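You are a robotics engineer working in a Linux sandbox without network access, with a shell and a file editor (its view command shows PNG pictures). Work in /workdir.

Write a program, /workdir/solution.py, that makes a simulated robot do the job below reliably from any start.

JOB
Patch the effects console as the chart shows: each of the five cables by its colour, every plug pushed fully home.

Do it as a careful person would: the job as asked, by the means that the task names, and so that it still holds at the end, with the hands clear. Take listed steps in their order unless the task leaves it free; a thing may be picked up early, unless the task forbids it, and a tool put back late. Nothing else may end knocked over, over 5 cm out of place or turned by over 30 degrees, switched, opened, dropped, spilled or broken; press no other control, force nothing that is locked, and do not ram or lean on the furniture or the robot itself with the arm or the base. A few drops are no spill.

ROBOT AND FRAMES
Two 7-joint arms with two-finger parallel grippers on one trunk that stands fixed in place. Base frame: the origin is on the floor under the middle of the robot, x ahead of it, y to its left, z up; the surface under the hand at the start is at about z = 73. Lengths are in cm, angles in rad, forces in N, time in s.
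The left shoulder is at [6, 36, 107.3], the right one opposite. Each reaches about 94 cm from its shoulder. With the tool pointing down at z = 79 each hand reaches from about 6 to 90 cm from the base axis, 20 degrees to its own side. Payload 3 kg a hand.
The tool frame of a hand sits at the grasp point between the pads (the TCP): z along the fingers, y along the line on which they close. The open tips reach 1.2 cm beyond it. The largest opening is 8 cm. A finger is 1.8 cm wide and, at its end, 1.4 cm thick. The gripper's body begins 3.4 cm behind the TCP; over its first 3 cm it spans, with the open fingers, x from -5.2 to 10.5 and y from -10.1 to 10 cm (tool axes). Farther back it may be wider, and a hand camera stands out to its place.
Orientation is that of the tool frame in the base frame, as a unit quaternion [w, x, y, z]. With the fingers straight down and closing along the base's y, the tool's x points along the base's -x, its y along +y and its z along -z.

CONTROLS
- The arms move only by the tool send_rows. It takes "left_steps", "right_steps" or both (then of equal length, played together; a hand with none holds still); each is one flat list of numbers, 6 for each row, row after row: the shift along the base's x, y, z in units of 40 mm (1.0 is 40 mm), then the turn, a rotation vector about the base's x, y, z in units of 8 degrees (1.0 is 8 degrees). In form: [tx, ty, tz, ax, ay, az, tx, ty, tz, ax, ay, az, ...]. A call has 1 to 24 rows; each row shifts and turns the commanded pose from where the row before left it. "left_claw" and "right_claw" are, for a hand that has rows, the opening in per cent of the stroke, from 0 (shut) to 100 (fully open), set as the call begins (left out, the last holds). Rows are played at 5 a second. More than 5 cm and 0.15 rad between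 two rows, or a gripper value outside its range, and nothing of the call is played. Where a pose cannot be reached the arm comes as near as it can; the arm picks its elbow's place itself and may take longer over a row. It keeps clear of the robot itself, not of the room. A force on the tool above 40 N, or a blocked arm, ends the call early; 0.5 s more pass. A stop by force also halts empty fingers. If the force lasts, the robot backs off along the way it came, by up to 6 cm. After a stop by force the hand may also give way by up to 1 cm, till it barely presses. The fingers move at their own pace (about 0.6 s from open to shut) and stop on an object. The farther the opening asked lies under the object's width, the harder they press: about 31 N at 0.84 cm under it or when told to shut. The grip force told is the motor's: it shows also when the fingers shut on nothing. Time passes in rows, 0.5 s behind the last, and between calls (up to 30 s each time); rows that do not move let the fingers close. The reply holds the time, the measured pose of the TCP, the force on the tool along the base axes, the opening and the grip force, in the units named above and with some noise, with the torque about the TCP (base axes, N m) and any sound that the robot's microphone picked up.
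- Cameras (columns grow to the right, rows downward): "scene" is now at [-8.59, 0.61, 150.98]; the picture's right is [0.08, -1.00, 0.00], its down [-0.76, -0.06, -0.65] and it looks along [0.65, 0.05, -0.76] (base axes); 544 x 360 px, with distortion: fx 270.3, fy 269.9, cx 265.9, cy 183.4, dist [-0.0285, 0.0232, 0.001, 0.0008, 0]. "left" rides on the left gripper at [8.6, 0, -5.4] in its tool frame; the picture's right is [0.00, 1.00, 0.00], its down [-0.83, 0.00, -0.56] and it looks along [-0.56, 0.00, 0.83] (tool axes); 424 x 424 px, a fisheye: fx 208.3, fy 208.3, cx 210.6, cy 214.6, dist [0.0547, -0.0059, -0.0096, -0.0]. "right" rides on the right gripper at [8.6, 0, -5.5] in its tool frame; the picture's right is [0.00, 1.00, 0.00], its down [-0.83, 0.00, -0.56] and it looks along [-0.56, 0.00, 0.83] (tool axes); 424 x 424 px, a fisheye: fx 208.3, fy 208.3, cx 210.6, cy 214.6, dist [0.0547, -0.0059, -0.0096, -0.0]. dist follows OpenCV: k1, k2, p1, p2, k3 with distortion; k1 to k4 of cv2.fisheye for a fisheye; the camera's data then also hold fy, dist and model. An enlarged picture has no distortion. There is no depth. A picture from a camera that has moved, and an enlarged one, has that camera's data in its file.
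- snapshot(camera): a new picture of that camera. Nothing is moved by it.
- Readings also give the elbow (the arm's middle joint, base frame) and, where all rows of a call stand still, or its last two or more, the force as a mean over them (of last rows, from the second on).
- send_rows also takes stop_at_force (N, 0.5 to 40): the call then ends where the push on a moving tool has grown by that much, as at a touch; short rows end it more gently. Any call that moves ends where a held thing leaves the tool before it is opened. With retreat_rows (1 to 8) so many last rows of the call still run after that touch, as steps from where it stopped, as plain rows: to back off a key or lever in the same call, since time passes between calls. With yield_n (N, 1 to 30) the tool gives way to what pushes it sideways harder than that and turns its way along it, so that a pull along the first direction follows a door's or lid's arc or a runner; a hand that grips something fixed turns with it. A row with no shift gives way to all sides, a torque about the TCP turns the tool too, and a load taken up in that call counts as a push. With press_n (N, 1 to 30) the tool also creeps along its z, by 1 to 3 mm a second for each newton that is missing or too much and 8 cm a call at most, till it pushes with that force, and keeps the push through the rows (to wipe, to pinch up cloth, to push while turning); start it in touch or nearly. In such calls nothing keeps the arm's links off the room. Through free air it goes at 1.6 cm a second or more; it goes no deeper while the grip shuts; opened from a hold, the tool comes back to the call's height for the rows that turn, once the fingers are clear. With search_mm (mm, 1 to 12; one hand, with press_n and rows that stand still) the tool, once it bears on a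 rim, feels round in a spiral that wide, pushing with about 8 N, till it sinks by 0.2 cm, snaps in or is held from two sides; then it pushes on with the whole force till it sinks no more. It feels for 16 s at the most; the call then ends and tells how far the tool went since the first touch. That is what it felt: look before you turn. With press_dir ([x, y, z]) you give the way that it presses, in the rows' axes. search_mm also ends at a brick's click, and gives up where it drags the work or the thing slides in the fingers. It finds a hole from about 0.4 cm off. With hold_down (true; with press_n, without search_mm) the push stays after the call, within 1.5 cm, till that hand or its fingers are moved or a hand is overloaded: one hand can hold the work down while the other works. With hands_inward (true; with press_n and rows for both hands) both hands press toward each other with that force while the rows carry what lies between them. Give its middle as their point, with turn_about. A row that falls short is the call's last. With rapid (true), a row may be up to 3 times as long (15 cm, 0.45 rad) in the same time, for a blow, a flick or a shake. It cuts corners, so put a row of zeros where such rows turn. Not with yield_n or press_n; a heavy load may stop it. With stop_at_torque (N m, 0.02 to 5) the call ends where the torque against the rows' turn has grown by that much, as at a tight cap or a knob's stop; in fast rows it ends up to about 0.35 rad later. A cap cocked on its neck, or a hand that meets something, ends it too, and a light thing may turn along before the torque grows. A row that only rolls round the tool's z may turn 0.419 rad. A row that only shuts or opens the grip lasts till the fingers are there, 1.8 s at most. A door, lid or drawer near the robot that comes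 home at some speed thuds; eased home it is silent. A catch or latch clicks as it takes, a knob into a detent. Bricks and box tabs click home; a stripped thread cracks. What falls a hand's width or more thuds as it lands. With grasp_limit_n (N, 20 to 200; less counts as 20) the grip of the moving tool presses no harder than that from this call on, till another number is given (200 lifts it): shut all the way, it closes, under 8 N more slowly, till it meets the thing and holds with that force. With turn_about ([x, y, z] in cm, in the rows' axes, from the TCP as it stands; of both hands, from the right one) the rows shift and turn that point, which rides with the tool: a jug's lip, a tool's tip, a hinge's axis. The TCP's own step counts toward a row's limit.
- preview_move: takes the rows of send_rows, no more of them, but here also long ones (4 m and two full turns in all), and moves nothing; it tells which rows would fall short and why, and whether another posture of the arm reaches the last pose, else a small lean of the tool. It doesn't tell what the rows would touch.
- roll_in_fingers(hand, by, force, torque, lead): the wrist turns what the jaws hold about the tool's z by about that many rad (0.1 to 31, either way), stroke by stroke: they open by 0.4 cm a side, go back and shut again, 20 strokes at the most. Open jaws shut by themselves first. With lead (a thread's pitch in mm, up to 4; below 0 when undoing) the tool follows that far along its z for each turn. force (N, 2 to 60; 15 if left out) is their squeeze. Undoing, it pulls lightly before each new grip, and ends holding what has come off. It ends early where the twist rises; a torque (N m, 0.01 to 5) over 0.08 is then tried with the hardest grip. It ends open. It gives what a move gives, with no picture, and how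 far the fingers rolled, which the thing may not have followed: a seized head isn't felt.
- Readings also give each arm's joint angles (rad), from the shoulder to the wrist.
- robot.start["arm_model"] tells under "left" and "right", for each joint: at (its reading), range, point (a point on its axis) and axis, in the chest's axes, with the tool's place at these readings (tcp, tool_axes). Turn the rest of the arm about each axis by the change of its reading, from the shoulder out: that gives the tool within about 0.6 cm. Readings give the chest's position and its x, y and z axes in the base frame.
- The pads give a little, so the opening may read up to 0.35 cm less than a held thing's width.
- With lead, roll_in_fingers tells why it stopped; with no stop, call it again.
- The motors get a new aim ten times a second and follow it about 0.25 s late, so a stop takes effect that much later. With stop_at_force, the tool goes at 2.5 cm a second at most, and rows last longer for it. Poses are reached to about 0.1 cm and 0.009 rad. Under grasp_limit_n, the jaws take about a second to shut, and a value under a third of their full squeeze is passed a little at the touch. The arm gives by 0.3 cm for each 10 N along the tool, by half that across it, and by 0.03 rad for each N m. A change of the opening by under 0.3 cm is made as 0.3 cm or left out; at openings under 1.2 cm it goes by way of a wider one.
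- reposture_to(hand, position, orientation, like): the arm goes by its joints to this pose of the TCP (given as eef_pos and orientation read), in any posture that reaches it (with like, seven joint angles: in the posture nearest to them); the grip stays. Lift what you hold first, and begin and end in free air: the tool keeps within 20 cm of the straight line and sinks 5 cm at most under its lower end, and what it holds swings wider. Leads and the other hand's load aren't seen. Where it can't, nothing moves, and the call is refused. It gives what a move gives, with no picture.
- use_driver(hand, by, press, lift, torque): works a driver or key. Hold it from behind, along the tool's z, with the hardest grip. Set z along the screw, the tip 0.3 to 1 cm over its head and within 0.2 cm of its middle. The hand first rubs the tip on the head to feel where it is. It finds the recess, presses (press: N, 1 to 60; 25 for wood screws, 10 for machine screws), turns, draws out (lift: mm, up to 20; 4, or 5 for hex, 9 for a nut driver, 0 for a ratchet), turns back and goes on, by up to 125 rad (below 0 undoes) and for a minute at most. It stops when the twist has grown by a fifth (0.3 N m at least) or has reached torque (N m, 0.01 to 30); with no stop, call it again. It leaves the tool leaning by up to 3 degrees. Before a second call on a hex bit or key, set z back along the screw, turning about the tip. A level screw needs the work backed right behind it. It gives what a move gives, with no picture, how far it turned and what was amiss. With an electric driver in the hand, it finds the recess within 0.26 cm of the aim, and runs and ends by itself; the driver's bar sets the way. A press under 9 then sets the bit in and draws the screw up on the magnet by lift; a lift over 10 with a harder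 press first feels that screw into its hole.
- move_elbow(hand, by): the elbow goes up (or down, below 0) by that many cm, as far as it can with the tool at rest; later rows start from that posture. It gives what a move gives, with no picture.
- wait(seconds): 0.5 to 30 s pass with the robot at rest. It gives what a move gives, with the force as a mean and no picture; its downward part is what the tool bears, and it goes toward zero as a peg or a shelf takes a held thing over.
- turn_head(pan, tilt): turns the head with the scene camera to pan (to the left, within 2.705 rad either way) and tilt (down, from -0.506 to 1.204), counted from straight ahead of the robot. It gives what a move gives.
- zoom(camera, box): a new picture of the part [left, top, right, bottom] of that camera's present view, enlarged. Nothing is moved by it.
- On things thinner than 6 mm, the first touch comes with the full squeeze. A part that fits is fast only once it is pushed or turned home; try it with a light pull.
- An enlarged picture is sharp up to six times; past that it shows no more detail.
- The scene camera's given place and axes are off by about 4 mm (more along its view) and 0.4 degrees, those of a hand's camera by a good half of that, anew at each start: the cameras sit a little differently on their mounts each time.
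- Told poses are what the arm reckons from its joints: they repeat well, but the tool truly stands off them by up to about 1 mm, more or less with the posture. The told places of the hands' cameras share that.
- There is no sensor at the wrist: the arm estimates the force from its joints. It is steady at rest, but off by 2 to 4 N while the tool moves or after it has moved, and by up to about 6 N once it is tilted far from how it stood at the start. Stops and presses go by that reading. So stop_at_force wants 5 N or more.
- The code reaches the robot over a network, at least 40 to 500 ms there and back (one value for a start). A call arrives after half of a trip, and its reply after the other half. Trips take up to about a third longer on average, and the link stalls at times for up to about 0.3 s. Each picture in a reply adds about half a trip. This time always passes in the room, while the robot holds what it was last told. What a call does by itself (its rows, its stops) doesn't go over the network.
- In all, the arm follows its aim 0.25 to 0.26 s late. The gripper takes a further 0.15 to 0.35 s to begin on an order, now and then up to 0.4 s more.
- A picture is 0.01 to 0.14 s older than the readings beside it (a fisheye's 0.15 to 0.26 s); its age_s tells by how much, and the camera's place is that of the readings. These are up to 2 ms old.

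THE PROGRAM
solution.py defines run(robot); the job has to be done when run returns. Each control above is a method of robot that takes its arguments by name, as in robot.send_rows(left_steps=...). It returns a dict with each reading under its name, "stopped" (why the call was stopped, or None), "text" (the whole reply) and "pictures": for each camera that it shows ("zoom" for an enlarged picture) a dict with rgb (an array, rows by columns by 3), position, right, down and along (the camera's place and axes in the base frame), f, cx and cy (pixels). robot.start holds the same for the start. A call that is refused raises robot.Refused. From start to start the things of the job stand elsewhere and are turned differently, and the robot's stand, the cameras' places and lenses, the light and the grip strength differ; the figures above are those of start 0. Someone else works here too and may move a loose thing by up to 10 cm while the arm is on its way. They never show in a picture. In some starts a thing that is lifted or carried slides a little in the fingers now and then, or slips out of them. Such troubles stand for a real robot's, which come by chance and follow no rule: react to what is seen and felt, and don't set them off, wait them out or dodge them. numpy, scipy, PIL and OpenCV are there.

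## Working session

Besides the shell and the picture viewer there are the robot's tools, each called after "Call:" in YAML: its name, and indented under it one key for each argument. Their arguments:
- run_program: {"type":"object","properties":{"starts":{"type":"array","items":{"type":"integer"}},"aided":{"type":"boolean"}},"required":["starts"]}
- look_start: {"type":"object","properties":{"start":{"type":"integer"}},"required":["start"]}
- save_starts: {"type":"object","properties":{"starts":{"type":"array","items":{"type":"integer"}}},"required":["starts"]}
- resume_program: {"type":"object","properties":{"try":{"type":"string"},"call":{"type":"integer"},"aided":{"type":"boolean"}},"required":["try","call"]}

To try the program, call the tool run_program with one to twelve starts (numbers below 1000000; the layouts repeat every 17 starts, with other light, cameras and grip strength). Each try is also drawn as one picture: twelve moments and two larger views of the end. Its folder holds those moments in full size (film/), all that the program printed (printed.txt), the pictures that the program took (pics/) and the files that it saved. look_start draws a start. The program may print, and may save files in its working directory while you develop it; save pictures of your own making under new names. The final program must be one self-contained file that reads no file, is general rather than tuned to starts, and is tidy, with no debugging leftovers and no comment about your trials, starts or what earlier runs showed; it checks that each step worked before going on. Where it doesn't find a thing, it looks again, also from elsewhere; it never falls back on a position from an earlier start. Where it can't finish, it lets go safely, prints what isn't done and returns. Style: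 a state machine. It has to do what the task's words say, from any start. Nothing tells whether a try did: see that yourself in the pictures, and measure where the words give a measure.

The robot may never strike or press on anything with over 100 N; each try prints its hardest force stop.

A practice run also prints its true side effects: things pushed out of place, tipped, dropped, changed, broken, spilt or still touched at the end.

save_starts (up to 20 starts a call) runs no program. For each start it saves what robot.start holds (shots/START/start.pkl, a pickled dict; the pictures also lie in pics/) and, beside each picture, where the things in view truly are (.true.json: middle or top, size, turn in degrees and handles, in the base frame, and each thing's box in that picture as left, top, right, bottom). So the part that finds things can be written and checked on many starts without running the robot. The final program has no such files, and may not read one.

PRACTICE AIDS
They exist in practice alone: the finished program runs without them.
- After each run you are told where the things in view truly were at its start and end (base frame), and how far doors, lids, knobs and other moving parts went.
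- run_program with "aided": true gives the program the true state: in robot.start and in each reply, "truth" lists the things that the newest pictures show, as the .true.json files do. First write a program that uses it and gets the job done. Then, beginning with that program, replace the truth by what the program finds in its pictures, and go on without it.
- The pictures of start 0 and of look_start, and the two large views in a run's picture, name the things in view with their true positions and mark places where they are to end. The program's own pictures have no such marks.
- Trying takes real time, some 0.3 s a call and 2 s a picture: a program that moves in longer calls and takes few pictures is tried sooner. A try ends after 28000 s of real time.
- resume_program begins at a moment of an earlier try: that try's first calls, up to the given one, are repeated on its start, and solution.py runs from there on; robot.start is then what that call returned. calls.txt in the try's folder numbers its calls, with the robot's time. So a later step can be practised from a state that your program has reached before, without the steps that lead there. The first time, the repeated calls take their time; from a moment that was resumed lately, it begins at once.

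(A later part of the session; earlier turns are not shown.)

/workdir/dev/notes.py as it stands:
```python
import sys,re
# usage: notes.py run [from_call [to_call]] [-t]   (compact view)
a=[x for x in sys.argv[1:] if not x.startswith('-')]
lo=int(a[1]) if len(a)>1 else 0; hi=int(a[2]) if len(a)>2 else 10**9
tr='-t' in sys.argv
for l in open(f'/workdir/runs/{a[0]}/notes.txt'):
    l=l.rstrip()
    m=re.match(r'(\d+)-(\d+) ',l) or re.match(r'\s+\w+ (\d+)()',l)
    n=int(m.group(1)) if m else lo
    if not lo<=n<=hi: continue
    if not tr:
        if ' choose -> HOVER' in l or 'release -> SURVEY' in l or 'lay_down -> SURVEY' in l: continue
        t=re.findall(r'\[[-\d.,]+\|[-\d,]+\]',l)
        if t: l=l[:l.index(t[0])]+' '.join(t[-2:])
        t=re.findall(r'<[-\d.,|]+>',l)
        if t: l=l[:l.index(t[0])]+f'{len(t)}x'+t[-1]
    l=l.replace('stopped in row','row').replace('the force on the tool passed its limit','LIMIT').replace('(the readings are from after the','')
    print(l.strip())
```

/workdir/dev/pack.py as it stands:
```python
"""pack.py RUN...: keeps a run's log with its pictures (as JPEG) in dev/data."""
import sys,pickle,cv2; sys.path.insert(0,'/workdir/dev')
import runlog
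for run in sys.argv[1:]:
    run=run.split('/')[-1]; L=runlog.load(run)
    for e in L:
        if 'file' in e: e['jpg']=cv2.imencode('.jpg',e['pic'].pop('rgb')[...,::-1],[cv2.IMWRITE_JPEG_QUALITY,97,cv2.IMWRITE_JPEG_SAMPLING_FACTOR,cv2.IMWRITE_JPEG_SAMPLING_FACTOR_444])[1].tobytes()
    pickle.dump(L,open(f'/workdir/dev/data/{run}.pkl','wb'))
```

Call:
run_program:
  starts: [0,3,14,8,10,40,43,50]
  aided: true

```text
start 0: the program ran to its end; ended at 1443 s after 706 calls; force stops 0; side effects: none; picture: runs/022_start0/film.png
truly, at the start (base frame, cm): red patch cable middle [42.0, 11.3, 73.3]; red patch plug middle [51.1, 20.2, 73.7], turned -59.0 degrees; red patch plug middle [54.2, 15.0, 73.7], turned -59.0 degrees; white patch cable middle [39.7, 29.8, 73.3]; white patch plug middle [51.9, 33.4, 73.7], turned -87.0 degrees; white patch plug middle [52.2, 27.4, 73.7], turned -87.0 degrees; green patch cable middle [43.2, -15.1, 73.5]; green patch plug middle [51.1, -6.0, 73.7], turned -56.0 degrees; green patch plug middle [55.7, -10.3, 73.7], turned -59.0 degrees; purple patch cable middle [47.3, 0.8, 73.3]; purple patch plug middle [57.4, 8.5, 73.7], turned -66.0 degrees; purple patch plug middle [59.8, 3.0, 73.7], turned -66.0 degrees; orange patch cable middle [43.8, -18.0, 73.5]; orange patch plug middle [56.7, -19.8, 73.7], turned -113.0 degrees; orange patch plug middle [53.9, -25.3, 73.7], turned -109.0 degrees; effects console middle [74.1, 3.0, 76.7], turned -88.0 degrees
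truly, at the end (base frame, cm): red patch cable middle [54.9, 18.3, 75.5]; red patch plug middle [66.7, 24.7, 77.0], turned -88.0 degrees; red patch plug middle [67.3, 12.7, 77.0], turned -88.0 degrees; white patch cable middle [55.0, 14.2, 75.7]; white patch plug middle [66.9, 20.7, 77.0], turned -88.0 degrees; white patch plug middle [67.4, 8.7, 77.0], turned -88.0 degrees; green patch cable middle [55.6, -1.7, 75.6]; green patch plug middle [67.5, 4.7, 77.0], turned -88.0 degrees; green patch plug middle [67.9, -7.3, 77.0], turned -88.0 degrees; purple patch cable middle [55.8, -5.7, 75.4]; purple patch plug middle [67.7, 0.7, 77.0], turned -88.0 degrees; purple patch plug middle [68.1, -11.3, 77.0], turned -88.0 degrees; orange patch cable middle [55.9, -9.7, 75.7]; orange patch plug middle [67.8, -3.3, 77.0], turned -88.0 degrees; orange patch plug middle [68.2, -15.3, 77.0], turned -88.0 degrees
All five cables are patched.
picks 16 mishaps 0 failures 0 snapped 10 t 1441.5

start 3: the program ran to its end; ended at 2256 s after 1311 calls; force stops 0; side effects: none; picture: runs/022_start3/film.png
truly, at the start (base frame, cm): red patch cable middle [55.9, -1.9, 73.5]; red patch plug middle [67.7, 3.3, 73.7], turned -79.0 degrees; red patch plug middle [68.4, -3.0, 73.7], turned -81.0 degrees; white patch cable middle [69.5, 22.7, 73.3]; white patch plug middle [81.9, 25.4, 73.7], turned -91.0 degrees; white patch plug middle [81.8, 19.4, 73.7], turned -91.0 degrees; green patch cable middle [54.9, -22.0, 73.3]; green patch plug middle [67.6, -21.0, 73.7], turned -99.0 degrees; green patch plug middle [66.7, -27.0, 73.7], turned -99.0 degrees; purple patch cable middle [56.1, -9.4, 73.5]; purple patch plug middle [68.3, -6.5, 73.7], turned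 -92.0 degrees; purple patch plug middle [68.6, -13.0, 73.7], turned -93.0 degrees; orange patch cable middle [50.3, -34.3, 73.3]; orange patch plug middle [63.1, -34.9, 73.7], turned -107.0 degrees; orange patch plug middle [61.3, -40.7, 73.7], turned -107.0 degrees
truly, at the end (base frame, cm): red patch cable middle [63.1, 2.4, 75.3]; red patch plug middle [75.4, 7.8, 77.0], turned -92.0 degrees; red patch plug middle [74.9, -4.1, 77.0], turned -92.0 degrees; white patch cable middle [63.0, -1.9, 75.5]; white patch plug middle [75.3, 3.8, 77.0], turned -92.0 degrees; white patch plug middle [74.9, -8.1, 77.0], turned -92.0 degrees; green patch cable middle [62.3, -17.6, 75.6]; green patch plug middle [74.6, -12.2, 77.0], turned -92.0 degrees; green patch plug middle [74.1, -24.1, 77.0], turned -93.0 degrees; purple patch cable middle [62.2, -21.9, 75.3]; purple patch plug middle [74.3, -16.2, 77.0], turned -92.0 degrees; purple patch plug middle [74.1, -28.1, 77.0], turned -92.0 degrees; orange patch cable middle [61.7, -25.8, 75.6]; orange patch plug middle [73.8, -20.1, 77.0], turned -92.0 degrees; orange patch plug middle [73.9, -32.1, 77.0], turned -92.0 degrees
UNHOOK: stopped in row 2 (right hand): the force on the tool changed by as much as was asked; the commanded pose now lies on the row's line, as far along as the tool got
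Not done: the orange plug is not home in socket 8.
Not done: the purple plug is not home in socket 7.
picks 28 mishaps 1 failures 1 snapped 8 t 2255.0

start 14: the program ran to its end; ended at 2307 s after 1359 calls; force stops 0; side effects: none; picture: runs/022_start14/film.png
truly, at the start (base frame, cm): red patch cable middle [52.6, 7.2, 73.5]; red patch plug middle [64.0, 13.0, 73.7], turned -77.0 degrees; red patch plug middle [65.3, 7.1, 73.7], turned -76.0 degrees; white patch cable middle [51.9, 27.3, 73.3]; white patch plug middle [64.5, 26.0, 73.7], turned -110.0 degrees; white patch plug middle [62.5, 20.4, 73.7], turned -109.0 degrees; green patch cable middle [44.7, -12.6, 73.4]; green patch plug middle [56.9, -8.0, 73.7], turned -83.0 degrees; green patch plug middle [57.0, -14.4, 73.7], turned -81.0 degrees; purple patch cable middle [49.2, -0.6, 73.4]; purple patch plug middle [61.3, 2.1, 73.7], turned -93.0 degrees; purple patch plug middle [61.9, -4.0, 73.7], turned -92.0 degrees; orange patch cable middle [49.5, -21.5, 73.6]; orange patch plug middle [61.8, -24.6, 73.7], turned -118.0 degrees; orange patch plug middle [59.0, -30.0, 73.7], turned -118.0 degrees; effects console middle [78.8, -1.9, 76.7], turned -86.0 degrees
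truly, at the end (base frame, cm): red patch cable middle [59.2, 12.8, 75.4]; red patch plug middle [70.8, 19.6, 77.0], turned -86.0 degrees; red patch plug middle [71.7, 7.6, 77.0], turned -86.0 degrees; white patch cable middle [59.4, 8.8, 75.7]; white patch plug middle [71.1, 15.6, 77.0], turned -86.0 degrees; white patch plug middle [72.0, 3.7, 77.0], turned -86.0 degrees; green patch cable middle [60.5, -7.2, 75.6]; green patch plug middle [72.2, -0.4, 77.0], turned -86.0 degrees; green patch plug middle [73.1, -12.3, 77.0], turned -86.0 degrees; purple patch cable middle [60.7, -11.3, 75.4]; purple patch plug middle [72.1, -4.4, 77.0], turned -86.0 degrees; purple patch plug middle [73.3, -16.3, 77.0], turned -86.0 degrees; orange patch cable middle [61.2, -15.1, 75.8]; orange patch plug middle [72.9, -8.3, 77.0], turned -86.0 degrees; orange patch plug middle [73.7, -20.3, 77.0], turned -86.0 degrees
Not done: the purple plug is not home in socket 7.
picks 31 mishaps 0 failures 0 snapped 9 t 2306.7

start 8: the program ran to its end; ended at 2215 s after 1221 calls; force stops 1, the hardest at 40 N; side effects: none; picture: runs/022_start8/film.png
truly, at the start (base frame, cm): red patch cable middle [45.8, 10.1, 73.3]; red patch plug middle [57.3, 15.4, 73.7], turned -79.0 degrees; red patch plug middle [58.5, 9.5, 73.7], turned -79.0 degrees; white patch cable middle [54.7, 35.9, 73.3]; white patch plug middle [67.1, 33.1, 73.7], turned -116.0 degrees; white patch plug middle [64.5, 27.7, 73.7], turned -116.0 degrees; green patch cable middle [51.5, -15.6, 73.3]; green patch plug middle [62.2, -8.8, 73.7], turned -71.0 degrees; green patch plug middle [64.2, -14.5, 73.7], turned -71.0 degrees; purple patch cable middle [55.9, -3.4, 73.3]; purple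 patch plug middle [66.9, 3.0, 73.7], turned -73.0 degrees; purple patch plug middle [68.6, -2.7, 73.7], turned -73.0 degrees; orange patch cable middle [56.1, -34.4, 73.3]; orange patch plug middle [65.4, -25.8, 73.7], turned -61.0 degrees; orange patch plug middle [68.4, -31.0, 73.7], turned -61.0 degrees; effects console middle [80.3, 1.7, 76.7], turned -90.0 degrees
truly, at the end (base frame, cm): red patch cable middle [62.0, 17.8, 75.4]; red patch plug middle [74.2, 23.7, 77.0], turned -90.0 degrees; red patch plug middle [74.1, 11.7, 77.0], turned -90.0 degrees; white patch cable middle [62.0, 13.7, 75.6]; white patch plug middle [74.2, 19.7, 77.0], turned -90.0 degrees; white patch plug middle [74.1, 7.7, 77.0], turned -90.0 degrees; green patch cable middle [61.8, -2.3, 75.8]; green patch plug middle [73.7, 3.7, 77.0], turned -90.0 degrees; green patch plug middle [74.1, -8.3, 77.0], turned -90.0 degrees; purple patch cable middle [61.9, -6.2, 75.4]; purple patch plug middle [74.0, -0.3, 77.0], turned -90.0 degrees; purple patch plug middle [74.1, -12.3, 77.0], turned -90.0 degrees; orange patch cable middle [61.5, -10.4, 75.7]; orange patch plug middle [73.3, -4.3, 77.0], turned -90.0 degrees; orange patch plug middle [74.0, -16.3, 77.0], turned -90.0 degrees
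UNHOOK: stopped in row 2 (right hand): the force on the tool changed by as much as was asked; the commanded pose now lies on the row's line, as far along as the tool got
UNHOOK: stopped in row 2 (right hand): the force on the tool changed by as much as was asked; the commanded pose now lies on the row's line, as far along as the tool got
UNHOOK: stopped in row 2 (right hand): the force on the tool changed by as much as was asked; the commanded pose now lies on the row's line, as far along as the tool got
UNHOOK: stopped in row 2 (right hand): the force on the tool changed by as much as was asked; the commanded pose now lies on the row's line, as far along as the tool got
PRESS_HOME: stopped in row 3 (left hand): the force on the tool passed its limit at 40 N (the readings are from after the stop); the commanded pose is now the measured one
Not done: the orange plug is not home in socket 8.
Not done: the green plug is not home in socket 6.
picks 25 mishaps 5 failures 5 snapped 8 t 2214.0

start 10: the program ran to its end; ended at 2137 s after 1182 calls; force stops 1, the hardest at 40 N; side effects: none; picture: runs/022_start10/film.png
truly, at the start (base frame, cm): red patch cable middle [52.5, 14.7, 73.3]; red patch plug middle [64.4, 19.3, 73.7], turned -82.0 degrees; red patch plug middle [65.2, 13.3, 73.7], turned -82.0 degrees; white patch cable middle [48.4, 36.1, 73.3]; white patch plug middle [60.6, 32.5, 73.7], turned -120.0 degrees; white patch plug middle [57.6, 27.3, 73.7], turned -120.0 degrees; green patch cable middle [52.7, -9.3, 73.3]; green patch plug middle [64.9, -5.7, 73.7], turned -87.0 degrees; green patch plug middle [65.2, -11.7, 73.7], turned -87.0 degrees; purple patch cable middle [47.6, 0.1, 73.3]; purple patch plug middle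 [58.0, 7.5, 73.7], turned -68.0 degrees; purple patch plug middle [60.2, 1.9, 73.7], turned -68.0 degrees; orange patch cable middle [55.7, -22.0, 73.3]; orange patch plug middle [68.4, -22.9, 73.7], turned -108.0 degrees; orange patch plug middle [66.6, -28.6, 73.7], turned -107.0 degrees; effects console middle [77.6, 7.5, 76.7], turned -88.0 degrees
truly, at the end (base frame, cm): red patch cable middle [58.3, 22.8, 75.5]; red patch plug middle [70.1, 29.2, 77.0], turned -87.0 degrees; red patch plug middle [70.7, 17.2, 77.0], turned -88.0 degrees; white patch cable middle [58.4, 18.7, 75.6]; white patch plug middle [70.3, 25.2, 77.0], turned -87.0 degrees; white patch plug middle [70.8, 13.2, 77.0], turned -88.0 degrees; green patch cable middle [59.0, 2.7, 75.6]; green patch plug middle [70.8, 9.2, 77.0], turned -87.0 degrees; green patch plug middle [71.5, -2.8, 77.0], turned -88.0 degrees; purple patch cable middle [59.3, -1.3, 75.3]; purple patch plug middle [71.2, 5.2, 77.0], turned -87.0 degrees; purple patch plug middle [71.6, -6.8, 77.0], turned -88.0 degrees; orange patch cable middle [59.5, -5.2, 75.7]; orange patch plug middle [71.4, 1.2, 77.0], turned -87.0 degrees; orange patch plug middle [71.8, -10.8, 77.0], turned -88.0 degrees
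GRASP: stopped in row 4 (left hand): the held thing left the tool; the commanded pose is now the measured one
PRESS_HOME: stopped in row 2 (left hand): the force on the tool passed its limit at 40 N (the readings are from after the stop); the commanded pose is now the measured one
Not done: the green plug is not home in socket 6.
picks 25 mishaps 2 failures 2 snapped 9 t 2135.9

start 40: the program ran to its end; ended at 1608 s after 852 calls; force stops 0; side effects: none; picture: runs/022_start40/film.png
truly, at the start (base frame, cm): red patch cable middle [49.8, -1.7, 73.3]; red patch plug middle [60.8, 4.7, 73.7], turned -74.0 degrees; red patch plug middle [62.5, -1.1, 73.7], turned -74.0 degrees; white patch cable middle [46.7, 14.1, 73.3]; white patch plug middle [58.6, 18.6, 73.7], turned -83.0 degrees; white patch plug middle [59.3, 12.6, 73.7], turned -83.0 degrees; green patch cable middle [47.5, -29.7, 73.3]; green patch plug middle [57.3, -21.5, 73.7], turned -64.0 degrees; green patch plug middle [59.9, -26.9, 73.7], turned -64.0 degrees; purple patch cable middle [47.4, -13.2, 73.3]; purple patch plug middle [59.9, -10.6, 73.7], turned -92.0 degrees; purple patch plug middle [59.7, -16.6, 73.7], turned -92.0 degrees; orange patch cable middle [62.2, -34.4, 73.3]; orange patch plug middle [73.7, -39.9, 73.7], turned -129.0 degrees; orange patch plug middle [69.9, -44.6, 73.7], turned -129.0 degrees; effects console middle [78.4, -5.8, 76.7], turned -96.0 degrees
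truly, at the end (base frame, cm): red patch cable middle [61.5, 11.5, 75.4]; red patch plug middle [74.0, 16.6, 77.0], turned -94.0 degrees; red patch plug middle [73.2, 4.7, 77.0], turned -94.0 degrees; white patch cable middle [61.2, 7.5, 75.7]; white patch plug middle [73.7, 12.6, 77.0], turned -94.0 degrees; white patch plug middle [72.9, 0.7, 77.0], turned -94.0 degrees; green patch cable middle [60.1, -8.3, 75.6]; green patch plug middle [72.6, -3.3, 77.0], turned -94.0 degrees; green patch plug middle [71.8, -15.3, 77.0], turned -94.0 degrees; purple patch cable middle [59.9, -12.4, 75.3]; purple patch plug middle [72.4, -7.3, 77.0], turned -94.0 degrees; purple patch plug middle [71.5, -19.3, 77.0], turned -94.0 degrees; orange patch cable middle [59.9, -16.7, 76.5]; orange patch plug middle [72.1, -11.3, 77.0], turned 86.0 degrees; orange patch plug middle [71.3, -23.3, 77.0], turned -93.0 degrees
All five cables are patched.
picks 18 mishaps 0 failures 0 snapped 10 t 1606.8

start 43: the program ran to its end; ended at 1582 s after 889 calls; force stops 0; side effects: none; picture: runs/022_start43/film.png
truly, at the start (base frame, cm): red patch cable middle [43.7, 7.4, 73.3]; red patch plug middle [56.2, 9.8, 73.7], turned -93.0 degrees; red patch plug middle [55.9, 3.8, 73.7], turned -93.0 degrees; white patch cable middle [45.8, 18.8, 73.3]; white patch plug middle [58.4, 20.7, 73.7], turned -95.0 degrees; white patch plug middle [57.9, 14.8, 73.7], turned -95.0 degrees; green patch cable middle [40.9, -15.5, 73.3]; green patch plug middle [53.5, -13.4, 73.7], turned -94.0 degrees; green patch plug middle [53.0, -19.4, 73.7], turned -94.0 degrees; purple patch cable middle [47.5, -0.4, 73.3]; purple patch plug middle [60.4, -2.5, 73.7], turned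 -128.0 degrees; purple patch plug middle [56.7, -7.3, 73.7], turned -127.0 degrees; orange patch cable middle [41.9, -29.1, 73.3]; orange patch plug middle [54.6, -28.9, 73.7], turned -102.0 degrees; orange patch plug middle [53.3, -34.7, 73.7], turned -102.0 degrees; effects console middle [75.1, -2.6, 76.7], turned -85.0 degrees
truly, at the end (base frame, cm): red patch cable middle [55.3, 11.9, 75.5]; red patch plug middle [66.9, 18.8, 77.0], turned -85.0 degrees; red patch plug middle [67.8, 6.9, 77.0], turned -86.0 degrees; white patch cable middle [55.6, 7.9, 75.7]; white patch plug middle [67.3, 14.8, 77.0], turned -85.0 degrees; white patch plug middle [68.2, 2.9, 77.0], turned -86.0 degrees; green patch cable middle [56.8, -8.0, 75.7]; green patch plug middle [68.4, -1.1, 77.0], turned -85.0 degrees; green patch plug middle [69.3, -13.1, 77.0], turned -86.0 degrees; purple patch cable middle [57.7, -14.0, 75.5]; purple patch plug middle [68.8, -5.1, 77.0], turned -85.0 degrees; purple patch plug middle [69.7, -17.1, 77.0], turned -86.0 degrees; orange patch cable middle [57.4, -15.9, 75.8]; orange patch plug middle [69.1, -9.1, 77.0], turned -85.0 degrees; orange patch plug middle [70.0, -21.1, 77.0], turned -86.0 degrees
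All five cables are patched.
picks 19 mishaps 0 failures 0 snapped 10 t 1580.7

start 50: the program ran to its end; ended at 1314 s after 728 calls; force stops 0; side effects: none; picture: runs/022_start50/film.png
truly, at the start (base frame, cm): red patch cable middle [44.8, 8.2, 73.3]; red patch plug middle [57.5, 9.6, 73.7], turned -98.0 degrees; red patch plug middle [56.7, 3.7, 73.7], turned -97.0 degrees; white patch cable middle [57.7, 23.2, 73.3]; white patch plug middle [69.0, 29.2, 73.7], turned -76.0 degrees; white patch plug middle [70.5, 23.4, 73.7], turned -76.0 degrees; green patch cable middle [42.5, -22.2, 73.3]; green patch plug middle [53.5, -15.7, 73.7], turned -73.0 degrees; green patch plug middle [55.2, -21.5, 73.7], turned -73.0 degrees; purple patch cable middle [45.4, -1.4, 73.3]; purple patch plug middle [58.1, -2.0, 73.7], turned -106.0 degrees; purple patch plug middle [56.4, -7.8, 73.7], turned -106.0 degrees; orange patch cable middle [45.3, -34.4, 73.3]; orange patch plug middle [57.9, -32.3, 73.7], turned -94.0 degrees; orange patch plug middle [57.5, -38.2, 73.7], turned -94.0 degrees; effects console middle [70.6, -6.7, 76.7], turned -88.0 degrees
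truly, at the end (base frame, cm): red patch cable middle [51.4, 8.5, 75.4]; red patch plug middle [63.2, 15.0, 77.0], turned -88.0 degrees; red patch plug middle [63.8, 3.1, 77.0], turned -88.0 degrees; white patch cable middle [51.5, 4.6, 75.7]; white patch plug middle [63.4, 11.0, 77.0], turned -88.0 degrees; white patch plug middle [63.8, -0.9, 77.0], turned -88.0 degrees; green patch cable middle [52.1, -11.4, 75.5]; green patch plug middle [64.0, -5.0, 77.0], turned -88.0 degrees; green patch plug middle [64.4, -16.9, 77.0], turned -88.0 degrees; purple patch cable middle [52.3, -15.7, 75.4]; purple patch plug middle [64.1, -9.0, 77.0], turned -88.0 degrees; purple patch plug middle [64.6, -20.9, 77.0], turned -88.0 degrees; orange patch cable middle [52.4, -19.3, 75.7]; orange patch plug middle [64.4, -12.9, 77.0], turned -88.0 degrees; orange patch plug middle [64.7, -24.9, 77.0], turned -88.0 degrees
CARRY: stopped in row 6 (left hand): the held thing left the tool; the commanded pose is now the measured one
All five cables are patched.
picks 17 mishaps 1 failures 1 snapped 10 t 1313.1
```

```bash
cd /workdir; python dev/pack.py runs/022_*; ls -la dev/data | grep 022; for s in 0 3 14 8 10 40 43 50; do echo "== $s"; python dev/notes.py 022_start$s | grep -E "survey" | tail -1 | sed -e 's/con \[[^]]*\] [-0-9.]* seats//' | cut -c1-260;  python dev/notes.py 022_start$s | grep -cE "get_behind"; done
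```

```text
-rw-r--r-- 1 agent agent 11570733 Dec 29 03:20 022_start0.pkl
-rw-r--r-- 1 agent agent 12428771 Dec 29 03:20 022_start10.pkl
-rw-r--r-- 1 agent agent 14248040 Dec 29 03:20 022_start14.pkl
-rw-r--r-- 1 agent agent 13332557 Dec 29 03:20 022_start3.pkl
-rw-r--r-- 1 agent agent 10024526 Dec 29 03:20 022_start40.pkl
-rw-r--r-- 1 agent agent 10690601 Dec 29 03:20 022_start43.pkl
-rw-r--r-- 1 agent agent 10779253 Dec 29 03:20 022_start50.pkl
-rw-r--r-- 1 agent agent 11002523 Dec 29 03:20 022_start8.pkl
== 0
703-706 t1442 survey -> CHOOSE  0:0.10 1:0.07 3:-0.02 4:-0.08 5:-0.02 6:-0.05 7:0.04 8:0.01 9:0.07 10:0.04 |  HEX 0*:0.18 1*:0.19 2:0.61 3*:0.20 4*:0.18 5*:0.33 6*:0.20 7*:0.18 8*:0.26 9*:0.24 10*:0.27 11:0.87
0
== 3
1307-1311 t2255 survey -> CHOOSE  0:0.16 1:0.01 3:0.10 4:-0.02 5:0.04 6:0.19 7:0.67 8:0.10 9:0.04 10:0.04 |  HEX 0*:0.20 1*:0.18 2:0.68 3*:0.22 4*:0.19 5*:0.33 6*:0.20 7*:0.16 8*:0.23 9*:0.22 10*:0.23 11:0.89
8
== 14
1356-1359 t2307 survey -> CHOOSE  0:0.07 1:0.04 3:-0.02 4:-0.05 5:0.04 6:0.46 7:-0.05 8:0.07 9:0.10 10:0.01 |  HEX 0*:0.18 1*:0.19 2:0.67 3*:0.19 4*:0.19 5*:0.35 6*:0.16 7*:0.17 8*:0.25 9*:0.22 10*:0.27 11:0.85
9
== 8
1218-1221 t2214 survey -> CHOOSE  0:0.07 1:0.01 3:0.07 4:0.01 5:0.46 6:0.13 7:0.82 8:-0.02 9:0.04 10:0.13 |  HEX 0*:0.19 1*:0.19 2:0.72 3*:0.21 4*:0.15 5*:0.26 6*:0.19 7*:0.08 8*:0.24 9*:0.22 10*:0.28 11:0.90
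8
== 10
1179-1182 t2136 survey -> CHOOSE  0:-0.05 1:-0.08 3:-0.08 4:-0.02 5:0.19 6:-0.02 7:-0.08 8:0.01 9:0.04 10:0.04 |  HEX 0*:0.20 1*:0.18 2:0.68 3*:0.23 4*:0.19 5*:0.28 6*:0.20 7*:0.18 8*:0.26 9*:0.23 10*:0.21 11:0.89
7
== 40
848-852 t1607 survey -> CHOOSE  0:-0.11 1:-0.11 3:-0.05 4:-0.08 5:-0.02 6:-0.08 7:-0.17 8:-0.05 9:-0.05 10:-0.11 |  HEX 0*:0.16 1*:0.16 2:0.68 3*:0.20 4*:0.18 5*:0.37 6*:0.21 7*:0.19 8*:0.24 9*:0.23 10*:0.30 11:0.92
1
== 43
885-889 t1581 survey -> CHOOSE  0:-0.02 1:-0.08 3:0.01 4:-0.05 5:0.04 6:-0.05 7:-0.05 8:0.04 9:-0.02 10:-0.05 |  HEX 0*:0.20 1*:0.18 2:0.76 3*:0.20 4*:0.18 5*:0.33 6*:0.20 7*:0.19 8*:0.27 9*:0.23 10*:0.26 11:0.91
3
== 50
724-728 t1313 survey -> CHOOSE  0:0.01 1:-0.05 3:-0.08 4:0.04 5:-0.02 6:0.04 7:-0.05 8:0.04 9:0.01 10:0.04 |  HEX 0*:0.20 1*:0.17 2:0.76 3*:0.22 4*:0.18 5*:0.35 6*:0.21 7*:0.18 8*:0.25 9*:0.23 10*:0.33 11:0.88
0
```

```bash
cd /workdir; cat > dev/ins.sh <<'EOF'
#!/bin/bash
# ins.sh RUN: the insertions that did not snap at once, in short
cd /workdir; python - "$@" <<'PY'
import sys,re
L=open(f'runs/{sys.argv[1]}/notes.txt').read().split('\n'); full=len(sys.argv)>2
def short(l):
    T=re.findall(r'\[([-0-9.]+),([-0-9.]+),([-0-9.]+)\|([-0-9]+),([-0-9]+),([-0-9]+)\]',l)
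    return ' '.join(f"{a}/{d}" if not full else f"[{a},{b},{c}|{d},{e},{f}]" for a,b,c,d,e,f in T)
last=''
for i,l in enumerate(L):
    if 'hover -> GRASP' in l: last=l.split('GRASP')[1][:34]
    m=re.match(r'(\d+-\d+) t\d+ (enter|push|press_home|get_behind) -> (\w+)',l)
    if m and m[2] in('push','press_home'):
        snap=any('snap' in x for x in L[i-2:i])
        if not snap or m[2]=='press_home':
            if m[2]=='push':
                e=[x for x in L[i-4:i] if 'enter ->' in x]
                print(last,'\n   enter',short(e[-1]) if e else '')
            print('  ',m[1],m[2],'SNAP' if snap else '',short(l))
PY
EOF
bash dev/ins.sh 022_start14 | cut -c1-620
```

```text
 purple u-7 -> 6 right at [-6.87,  
   enter -3.00/-2 -2.72/-1 -2.50/-1 -2.23/-1 -2.01/3 -1.76/1 -1.61/4 -1.35/5 -1.14/5 -0.99/5
   291-321 push  -0.95/10 -0.90/13 -0.88/15 -0.87/20 -0.75/20 -0.74/23 -0.73/23 -0.73/25 -0.71/28 -0.71/28 -0.61/29 -0.56/30 -0.51/30 -0.44/30 -0.37/29 -0.33/29 -0.27/29 -0.24/29 -0.12/29 -0.02/28 0.02/30 0.08/30 0.10/30 0.24/29 0.29/29 0.37/30 0.42/30 0.51/30 0.55/30 0.71/29 0.71/13
   354-379 press_home  -1.28/-0 -1.08/1 -0.80/2 -0.73/3 -0.63/2 -0.50/3 -0.43/3 -0.39/6 -0.38/9 -0.38/12 -0.37/15 -0.36/18 -0.36/21 -0.34/27 -0.34/27 -0.33/29 -0.33/32 -0.35/32 -0.35/35 -0.34/34 -0.34/34 -0.34/33 -0.33/34 -0.33/34 -0.33/34 -0.34/19
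   410-435 press_home  -1.19/-0 -0.98/1 -0.83/2 -0.72/1 -0.68/2 -0.46/1 -0.33/3 -0.32/6 -0.31/9 -0.30/12 -0.30/15 -0.29/18 -0.28/21 -0.28/24 -0.29/27 -0.29/29 -0.29/29 -0.28/32 -0.28/35 -0.27/34 -0.27/34 -0.27/34 -0.26/36 -0.26/35 -0.25/35 -0.26/18
   468-495 press_home  -1.23/1 -0.96/-0 -0.84/-0 -0.74/0 -0.63/1 -0.47/1 -0.35/0 -0.32/4 -0.31/6 -0.30/10 -0.26/13 -0.26/16 -0.25/19 -0.25/21 -0.24/24 -0.23/28 -0.23/30 -0.22/30 -0.22/33 -0.21/35 -0.22/35 -0.22/34 -0.21/35 -0.21/35 -0.21/33 -0.20/36 -0.20/35 -0.21/19
   526-552 press_home  -1.16/0 -0.88/-0 -0.74/-1 -0.66/0 -0.52/-0 -0.37/0 -0.33/0 -0.26/2 -0.24/6 -0.23/9 -0.22/15 -0.22/18 -0.21/21 -0.19/24 -0.19/26 -0.19/26 -0.18/29 -0.17/31 -0.17/31 -0.16/34 -0.16/34 -0.15/33 -0.15/34 -0.14/34 -0.14/35 -0.14/34 -0.10/14
 red u-22 -> 3 left at [-22.02, 11 
   enter -3.04/1 -2.78/-0 -2.51/-1 -2.21/-1 -1.97/-1 -1.86/4 -1.73/7 -1.69/14 -1.68/18 -1.39/10 -1.35/10 -1.31/11 -1.30/15 -1.08/14
   604-628 push  -1.08/15 -0.96/17 -0.95/21 -0.94/24 -0.93/26 -0.93/26 -0.91/28 -0.90/28 -0.79/28 -0.74/28 -0.65/28 -0.59/28 -0.54/28 -0.54/28 -0.41/28 -0.33/28 -0.27/28 -0.23/28 -0.18/29 -0.06/28 -0.01/28 0.41/19 0.52/20 0.61/20 0.63/12
   661-686 press_home SNAP -0.81/-3 -0.77/1 -0.71/4 -0.68/5 -0.57/7 -0.42/7 -0.39/6 -0.28/9 -0.27/11 -0.26/13 -0.25/16 -0.24/19 -0.21/25 -0.21/25 -0.20/28 -0.20/30 -0.20/30 -0.19/33 -0.19/35 -0.18/35 -0.18/35 -0.18/35 -0.17/35 -0.17/36 -0.17/35 0.05/13
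 orange u40 -> 7 right at [39.6, 1 
   enter -3.01/1 -2.75/-2 -2.50/-2 -2.26/-2 -2.01/-1 -1.83/2 -1.72/6 -1.57/8 -1.52/10 -1.52/11 -1.48/13 -1.48/17 -1.09/9
   1020-1046 push  -1.09/10 -1.09/15 -0.98/15 -0.98/18 -0.79/16 -0.79/19 -0.78/23 -0.77/26 -0.77/25 -0.73/29 -0.65/29 -0.61/29 -0.55/29 -0.42/28 -0.39/28 -0.34/28 -0.19/27 -0.15/27 -0.11/27 -0.07/27 0.01/27 0.08/27 0.36/22 0.43/24 0.49/24 0.62/23 0.63/12
   1080-1108 press_home  -0.94/-2 -0.86/2 -0.73/2 -0.58/3 -0.43/2 -0.40/1 -0.30/3 -0.13/1 -0.07/3 -0.06/6 -0.05/9 -0.04/11 -0.04/14 -0.03/20 -0.02/22 -0.02/22 0.02/28 0.02/28 0.02/30 0.03/34 0.03/34 0.04/33 0.04/33 0.04/36 0.05/37 0.05/38 0.05/37 0.06/37 0.15/18
   1140-1168 press_home  -0.73/0 -0.66/2 -0.52/3 -0.39/2 -0.30/2 -0.13/3 -0.03/1 0.10/2 0.12/6 0.13/8 0.15/12 0.16/15 0.16/18 0.17/21 0.17/24 0.18/27 0.18/30 0.19/29 0.19/31 0.19/34 0.20/34 0.20/33 0.20/33 0.21/35 0.21/36 0.21/37 0.21/37 0.21/36 0.20/21
   1201-1226 press_home SNAP -0.72/0 -0.64/1 -0.46/1 -0.38/1 -0.23/2 -0.18/2 -0.03/1 0.09/1 0.12/5 0.13/7 0.14/9 0.15/12 0.15/15 0.16/17 0.16/20 0.17/23 0.17/26 0.18/29 0.18/29 0.19/31 0.19/33 0.19/33 0.21/32 0.21/32 0.45/33 0.44/16
 orange u28 -> 10 right at [27.31, 
   enter -2.97/1 -2.70/0 -2.43/-1 -2.15/-0 -1.96/1 -1.80/2 -1.66/6 -1.32/4 -1.18/5 -1.08/10
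   1273-1298 push  -1.07/12 -1.05/15 -1.04/19 -0.84/20 -0.82/22 -0.82/24 -0.80/25 -0.77/27 -0.77/28 -0.65/27 -0.65/28 -0.53/28 -0.43/28 -0.42/29 -0.30/29 -0.30/29 -0.22/30 -0.11/29 -0.02/28 -0.02/27 0.08/28 0.14/28 0.14/28 0.59/19 0.61/22 0.61/11
   1331-1350 press_home SNAP -0.88/-1 -0.84/1 -0.72/0 -0.62/2 -0.46/2 -0.35/4 -0.16/2 -0.08/4 -0.08/5 -0.07/7 -0.05/13 -0.05/16 -0.04/19 -0.05/21 -0.04/25 -0.04/28 -0.03/31 -0.02/31 0.39/20 0.38/11
```

```bash
cd /workdir; bash dev/ins.sh 022_start14 full | head -5 | cut -c1-900; echo; bash dev/ins.sh 022_start8 | cut -c1-330 | head -14;  echo; bash dev/ins.sh 022_start3 | cut -c1-330 | head -12; echo; bash dev/ins.sh 022_start10 | cut -c1-330 | head -12
```

```text
 purple u-7 -> 6 right at [-6.87,  
   enter [-3.00,-0.03,0.12|-2,1,1] [-2.72,-0.01,0.05|-1,-0,-1] [-2.50,-0.00,0.13|-1,-1,-1] [-2.23,0.01,0.06|-1,-1,-0] [-2.01,-0.04,0.06|3,-1,-3] [-1.76,-0.01,0.05|1,-1,-2] [-1.61,-0.03,0.04|4,1,-0] [-1.35,-0.02,0.03|5,1,-1] [-1.14,-0.01,0.01|5,1,0] [-0.99,-0.03,-0.00|5,-0,-1]
   291-321 push  [-0.95,-0.02,-0.00|10,1,2] [-0.90,-0.00,0.01|13,-0,2] [-0.88,0.00,0.01|15,1,3] [-0.87,-0.01,0.01|20,2,4] [-0.75,-0.03,0.01|20,2,2] [-0.74,-0.03,0.01|23,2,4] [-0.73,-0.03,0.01|23,2,4] [-0.73,-0.03,0.01|25,2,3] [-0.71,-0.03,-0.00|28,2,4] [-0.71,-0.03,-0.00|28,2,4] [-0.61,-0.01,0.01|29,3,6] [-0.56,-0.01,-0.00|30,2,5] [-0.51,-0.00,-0.01|30,1,6] [-0.44,0.00,-0.00|30,1,6] [-0.37,-0.00,-0.03|29,2,7] [-0.33,-0.01,-0.03|29,2,6] [-0.27,-0.01,-0.01|29,2,6] [-0.24,-0.01,-0.01|29,2,6] [-0.12,-0.02,-0.02|29,-1,5] [-0.02,-0.01,-0.00|28,-1,4] [0.02,-0.02,-0.00|30,1,4] [0.08,-0.01,-0.01|30,1,4] [0.10,-0.01,-0.01|30,-1,3] [0.24,-0.02,0.01|29,-1,4] [0.29,-0.01,0.01|29,1,4] [0.37,-0.00,-0.00|30,-0,4] [0.42,-0.01,-0.00|30,0,5] [0.51,-0.02,0.02|30,0,5] [0.55,-0.01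,-0.01|30,-0,5] [0.71,0.01,-0.02|29,-1,4] [0.71,0.01,-0.02|13,-4,-2]
   354-379 press_home  [-1.28,0.04,0.06|-0,-2,-2] [-1.08,0.01,0.04|1,0,0] [-0.80,0.02,0.00|2,1,2] [-0.73,0.06,-0.03|3,0,3] [-0.63,0.02,-0.04|2,1,2] [-0.50,0.07,-0.04|3,-0,1] [-0.43,0.04,-0.01|3,-0,0] [-0.39,0.02,-0.06|6,2,2] [-0.38,0.02,-0.06|9,1,2] [-0.38,0.03,-0.06|12,1,3] [-0.37,0.03,-0.07|15,2,4] [-0.36,0.03,-0.07|18,2,3] [-0.36,0.02,-0.07|21,3,4] [-0.34,0.02,-0.07|27,4,5] [-0.34,0.02,-0.08|27,4,5] [-0.33,0.03,-0.08|29,3,6] [-0.33,0.03,-0.08|32,3,6] [-0.35,0.03,-0.08|32,3,6] [-0.35,0.03,-0.08|35,2,7] [-0.34,0.03,-0.08|34,1,5] [-0.34,0.03,-0.08|34,1,5] [-0.34,0.03,-0.08|33,1,5] [-0.33,0.03,-0.08|34,2,7] [-0.33,0.03,-0.08|34,2,7] [-0.33,0.03,-0.08|34,2,7] [-0.34,0.03,-0.08|19,-1,0]
   410-435 press_home  [-1.19,-0.00,0.01|-0,2,0] [-0.98,-0.02,-0.02|1,-0,1] [-0.83,-0.01,-0.08|2,-1,2] [-0.72,-0.01,-0.03|1,0,1] [-0.68,-0.01,-0.06|2,-0,1] [-0.46,-0.01,-0.04|1,-1,-0] [-0.33,-0.03,-0.07|3,-1,0] [-0.32,-0.03,-0.06|6,-1,-0] [-0.31,-0.03,-0.07|9,-0,0] [-0.30,-0.03,-0.07|12,-0,1] [-0.30,-0.04,-0.09|15,0,2] [-0.29,-0.04,-0.09|18,1,3] [-0.28,-0.04,-0.09|21,2,4] [-0.28,-0.04,-0.09|24,2,5] [-0.29,-0.03,-0.11|27,3,6] [-0.29,-0.02,-0.12|29,2,6] [-0.29,-0.02,-0.12|29,2,6] [-0.28,-0.02,-0.12|32,2,7] [-0.28,-0.02,-0.12|35,2,6] [-0.27,-0.02,-0.12|34,2,6] [-0.27,-0.02,-0.12|34,2,6] [-0.27,-0.02,-0.12|34,2,6] [-0.26,-0.02,-0.12|36,3,8] [-0.26,-0.02,-0.12|35,3,8] [-0.25,-0.02,-0.12|35,3,8] [-0.26,0.00,-0.09|18,-2,-0]

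 green u22 -> 5 right at [22.27, 1 
   enter -2.98/-0 -2.74/1 -2.49/1 -2.25/-0 -1.99/0 -1.83/2 -1.66/6 -1.41/7 -1.15/6 -1.02/11
   381-413 push  -0.98/13 -0.98/14 -0.93/17 -0.92/21 -0.89/22 -0.87/25 -0.85/28 -0.84/31 -0.83/30 -0.81/33 -0.80/33 -0.70/32 -0.68/32 -0.68/32 -0.55/32 -0.52/33 -0.40/32 -0.35/32 -0.28/31 -0.21/31 -0.16/31 -0.04/32 0.01/32 0.08/32 0.18/30 0.25/30 0.31/31 0.33/31 0.47/32 0.47/32 0.57/33 0.64/32 0.65/16
   446-473 press_home  -1.19/-4 -1.13/5 -0.99/8 -0.96/10 -0.88/12 -0.77/12 -0.72/11 -0.55/12 -0.45/12 -0.41/15 -0.41/16 -0.39/19 -0.38/24 -0.37/24 -0.37/26 -0.36/29 -0.36/28 -0.35/31 -0.34/34 -0.34/33 -0.33/33 -0.33/33 -0.32/35 -0.32/36 -0.31/36 -0.31/36 -0.30/35 -0.32/22
   508-534 press_home  -1.24/-1 -1.14/5 -1.04/10 -1.00/11 -0.91/12 -0.83/13 -0.72/13 -0.62/14 -0.54/15 -0.41/17 -0.40/18 -0.37/20 -0.36/24 -0.34/26 -0.33/29 -0.33/29 -0.33/31 -0.32/34 -0.31/33 -0.31/33 -0.31/32 -0.30/34 -0.29/34 -0.29/35 -0.28/35 -0.28/34 -0.31/20
   569-596 press_home  -1.17/2 -1.09/3 -0.96/7 -0.89/8 -0.86/10 -0.69/9 -0.58/8 -0.49/9 -0.39/11 -0.37/14 -0.36/17 -0.35/20 -0.34/22 -0.34/25 -0.33/25 -0.33/28 -0.32/29 -0.31/29 -0.31/32 -0.30/35 -0.29/34 -0.29/33 -0.28/34 -0.28/34 -0.28/32 -0.27/35 -0.26/34 -0.28/21
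   630-656 press_home  -1.02/-2 -0.92/4 -0.88/5 -0.83/9 -0.78/11 -0.68/11 -0.48/10 -0.42/11 -0.35/15 -0.34/17 -0.33/18 -0.32/21 -0.31/24 -0.30/27 -0.30/28 -0.30/28 -0.29/29 -0.28/32 -0.28/32 -0.27/34 -0.27/34 -0.26/34 -0.26/34 -0.25/35 -0.23/35 -0.23/35 -0.22/21
 orange u35 -> 7 right at [35.33,  
   enter -3.03/-1 -2.77/-1 -2.48/-0 -2.26/1 -2.02/-0 -1.86/2 -1.63/8 -1.61/10 -1.40/7 -1.25/5 -1.10/9 -1.05/12
   898-917 push  -1.03/13 -0.96/16 -0.92/17 -0.91/21 -0.88/23 -0.87/24 -0.83/26 -0.82/30 -0.81/30 -0.80/32 -0.80/32 -0.78/33 -0.77/33 -0.77/33 -0.76/34 -0.72/34 -0.72/34 -0.72/31 -0.70/34 -0.70/17
   951-971 press_home  -1.41/-1 -1.31/3 -1.22/8 -1.18/10 -1.06/10 -1.03/11 -0.98/11 -0.77/10 -0.66/10 -0.56/11 -0.54/14 -0.53/16 -0.52/19 -0.51/21 -0.51/24 -0.51/27 -0.50/29 -0.50/29 -0.49/31 -0.48/34 -0.38/32
   1003-1029 press_home  -1.39/-1 -1.30/3 -1.16/8 -1.04/8 -0.99/11 -0.82/10 -0.66/9 -0.60/10 -0.57/11 -0.55/14 -0.54/17 -0.53/19 -0.51/25 -0.51/25 -0.52/28 -0.52/28 -0.51/29 -0.51/32 -0.50/34 -0.50/34 -0.49/34 -0.49/35 -0.47/34 -0.47/33 -0.46/35 -0.46/34 -0.46/20
   1065-1089 press_home  -1.28/2 -1.20/3 -1.09/5 -0.90/6 -0.73/8 -0.64/8 -0.62/11 -0.60/14 -0.59/17 -0.57/20 -0.56/22 -0.56/25 -0.55/27 -0.54/27 -0.54/29 -0.53/31 -0.53/31 -0.52/34 -0.52/34 -0.52/33 -0.51/34 -0.51/35 -0.51/35 -0.51/34 -0.53/20
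   1125-1150 press_home  -1.31/-2 -1.21/3 -1.09/7 -0.99/8 -0.95/9 -0.82/8 -0.64/7 -0.61/10 -0.59/14 -0.60/16 -0.59/19 -0.59/22 -0.58/25 -0.57/27 -0.55/29 -0.55/29 -0.54/31 -0.53/34 -0.53/34 -0.50/33 -0.50/33 -0.50/31 -0.49/34 -0.49/33 -0.48/33 -0.51/20

 purple u-4 -> 6 right at [-3.24,  
   enter -3.01/1 -2.78/-0 -2.49/-0 -2.29/0 -1.99/-0 -1.76/-0 -1.58/3 -1.37/4 -1.09/5
   240-270 push  -0.93/7 -0.91/9 -0.87/11 -0.87/14 -0.80/18 -0.76/19 -0.60/20 -0.58/23 -0.57/24 -0.57/27 -0.56/27 -0.54/29 -0.44/29 -0.43/30 -0.35/30 -0.26/29 -0.18/31 -0.18/31 -0.14/31 0.21/23 0.21/27 0.23/26 0.25/30 0.31/30 0.32/30 0.36/31 0.41/31 0.51/31 0.57/31 0.66/31 0.66/16
   304-334 press_home  -0.89/-4 -0.85/2 -0.82/4 -0.77/6 -0.72/8 -0.67/10 -0.59/11 -0.50/11 -0.38/12 -0.23/13 -0.13/15 0.02/16 0.13/15 0.30/15 0.33/15 0.36/18 0.38/21 0.38/24 0.39/26 0.39/26 0.40/29 0.41/32 0.41/32 0.42/36 0.42/35 0.42/35 0.43/36 0.43/37 0.43/36 0.44/36 0.42/19
   368-399 press_home  -0.88/1 -0.82/2 -0.80/2 -0.74/6 -0.69/9 -0.61/11 -0.56/13 -0.49/14 -0.34/14 -0.28/15 -0.13/14 -0.00/13 0.13/14 0.30/14 0.38/15 0.40/18 0.42/20 0.43/22 0.43/25 0.43/25 0.44/28 0.44/31 0.45/30 0.45/33 0.46/33 0.46/33 0.47/35 0.47/36 0.47/34 0.47/34 0.47/33 0.45/20
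   433-464 press_home  -0.85/1 -0.83/1 -0.73/3 -0.68/5 -0.66/8 -0.56/8 -0.41/9 -0.30/9 -0.17/8 -0.06/7 0.07/7 0.17/7 0.30/8 0.36/10 0.39/13 0.40/16 0.41/19 0.43/21 0.44/24 0.44/27 0.45/29 0.45/29 0.46/32 0.47/35 0.48/35 0.48/35 0.49/36 0.49/35 0.50/36 0.50/32 0.51/35 0.50/20
   498-528 press_home  -0.74/-1 -0.70/1 -0.65/3 -0.60/7 -0.57/8 -0.47/11 -0.42/11 -0.37/12 -0.20/11 -0.12/11 0.03/10 0.18/11 0.35/12 0.43/12 0.45/13 0.47/15 0.49/18 0.50/21 0.50/24 0.51/27 0.52/31 0.52/30 0.53/33 0.54/35 0.54/35 0.54/34 0.54/35 0.54/35 0.54/36 0.54/35 0.51/19
 orange u35 -> 7 right at [35.07,  
   enter -3.01/-4 -2.73/0 -2.48/0 -2.25/-0 -1.98/2 -1.75/2 -1.61/6 -1.39/6 -1.09/6
   952-982 push  -0.95/9 -0.87/11 -0.87/13 -0.82/17 -0.79/18 -0.77/21 -0.75/25 -0.74/27 -0.74/27 -0.71/30 -0.60/30 -0.60/29 -0.52/30 -0.42/29 -0.41/28 -0.36/30 -0.31/30 -0.23/30 -0.11/31 -0.06/31 -0.01/31 0.05/31 0.09/31 0.24/31 0.24/31 0.28/31 0.48/31 0.49/31 0.56/31 0.63/31 0.63/16
   1015-1046 press_home  -1.38/-2 -1.25/5 -1.18/7 -1.11/10 -1.06/11 -0.94/11 -0.84/12 -0.74/13 -0.60/15 -0.52/14 -0.42/14 -0.36/14 -0.21/15 -0.11/16 -0.07/18 -0.06/21 -0.05/25 -0.04/28 -0.03/30 -0.03/30 -0.02/33 0.17/31 0.17/32 0.18/32 0.18/34 0.19/34 0.19/33 0.20/34 0.20/34 0.20/35 0.20/34 0.17/20
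   1083-1111 press_home  -1.30/-0 -1.16/5 -1.08/9 -1.02/10 -0.95/11 -0.76/12 -0.74/12 -0.61/10 -0.47/11 -0.33/11 -0.15/11 -0.06/11 -0.04/12 -0.00/16 0.01/18 0.02/21 0.03/23 0.04/26 0.04/29 0.05/29 0.05/32 0.08/35 0.08/35 0.09/34 0.09/35 0.09/35 0.09/36 0.10/35 0.07/19

 green u22 -> 5 right at [22.18, 1 
   enter -3.02/1 -2.71/-1 -2.45/1 -2.22/1 -1.97/2 -1.78/3 -1.66/9 -1.62/10 -1.44/8 -1.31/9 -1.21/9 -1.04/8
   394-426 push  -1.03/10 -0.99/13 -0.95/17 -0.90/18 -0.86/20 -0.86/21 -0.82/23 -0.80/26 -0.80/26 -0.77/29 -0.76/29 -0.72/31 -0.71/32 -0.61/32 -0.60/31 -0.52/31 -0.41/31 -0.32/31 -0.31/31 -0.25/31 -0.18/32 -0.07/32 -0.01/32 0.08/32 0.08/32 0.21/32 0.34/32 0.34/32 0.37/32 0.55/32 0.59/32 0.74/27 0.74/16
   459-486 press_home  -1.12/-1 -1.02/4 -0.86/4 -0.80/5 -0.66/5 -0.54/6 -0.48/8 -0.46/10 -0.45/13 -0.45/15 -0.43/20 -0.42/23 -0.42/23 -0.42/25 -0.42/25 -0.41/28 -0.40/31 -0.40/30 -0.39/33 -0.39/36 -0.39/36 -0.38/35 -0.38/36 -0.37/37 -0.37/37 -0.37/33 -0.36/36 -0.37/21
   518-544 press_home  -1.10/1 -1.02/3 -0.79/5 -0.68/4 -0.57/4 -0.47/4 -0.44/7 -0.42/9 -0.41/12 -0.39/14 -0.38/19 -0.37/22 -0.37/22 -0.37/25 -0.36/28 -0.36/30 -0.36/30 -0.35/32 -0.35/32 -0.34/35 -0.34/35 -0.34/34 -0.33/35 -0.33/36 -0.33/36 -0.32/35 -0.34/20
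   576-602 press_home  -1.05/1 -0.96/3 -0.83/4 -0.76/4 -0.55/4 -0.48/4 -0.45/4 -0.40/7 -0.35/7 -0.34/13 -0.33/16 -0.32/18 -0.33/21 -0.32/24 -0.32/27 -0.31/26 -0.31/29 -0.30/29 -0.30/32 -0.29/34 -0.29/33 -0.29/33 -0.28/34 -0.28/34 -0.28/35 -0.28/34 -0.27/16
   635-663 press_home  -0.95/-1 -0.91/1 -0.83/3 -0.70/4 -0.70/4 -0.41/3 -0.36/3 -0.34/4 -0.32/7 -0.30/11 -0.29/15 -0.28/18 -0.28/20 -0.27/23 -0.27/23 -0.26/25 -0.26/28 -0.25/28 -0.25/30 -0.24/32 -0.23/32 -0.23/35 -0.22/34 -0.22/34 -0.21/34 -0.20/35 -0.20/35 -0.19/35 -0.16/4
 green u19 -> 8 right at [18.33, 1 
   enter -3.01/-0 -2.76/-0 -2.45/-0 -2.27/0 -1.98/1 -1.77/2 -1.64/6 -1.32/7 -1.22/7 -1.03/7
   710-741 push  -0.98/11 -0.92/13 -0.88/14 -0.87/17 -0.85/20 -0.84/23 -0.84/25 -0.83/25 -0.83/28 -0.82/28 -0.80/31 -0.55/27 -0.54/30 -0.54/30 -0.53/31 -0.45/32 -0.45/31 -0.37/32 -0.28/32 -0.19/32 -0.06/31 -0.05/31 0.06/31 0.07/32 0.15/32 0.16/31 0.27/31 0.41/31 0.41/31 0.53/31 0.63/31 0.63/15
   774-798 press_home  -1.30/0 -1.06/2 -0.82/3 -0.75/4 -0.62/4 -0.60/6 -0.58/9 -0.57/12 -0.57/15 -0.56/18 -0.55/24 -0.55/24 -0.54/28 -0.54/27 -0.53/29 -0.53/32 -0.52/32 -0.52/35 -0.52/35 -0.50/34 -0.50/35 -0.50/35 -0.49/36 -0.49/35 -0.50/19
   832-858 press_home  -1.33/0 -1.20/3 -0.86/4 -0.80/4 -0.75/4 -0.57/4 -0.56/5 -0.54/8 -0.52/12 -0.51/14 -0.50/20 -0.49/22 -0.49/25 -0.48/24 -0.48/27 -0.47/30 -0.47/30 -0.46/33 -0.46/36 -0.45/36 -0.45/35 -0.45/36 -0.44/36 -0.44/37 -0.44/33 -0.43/36 -0.45/20Exception ignored on flushing sys.stdout:
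BrokenPipeError: [Errno 32] Broken pipe
```

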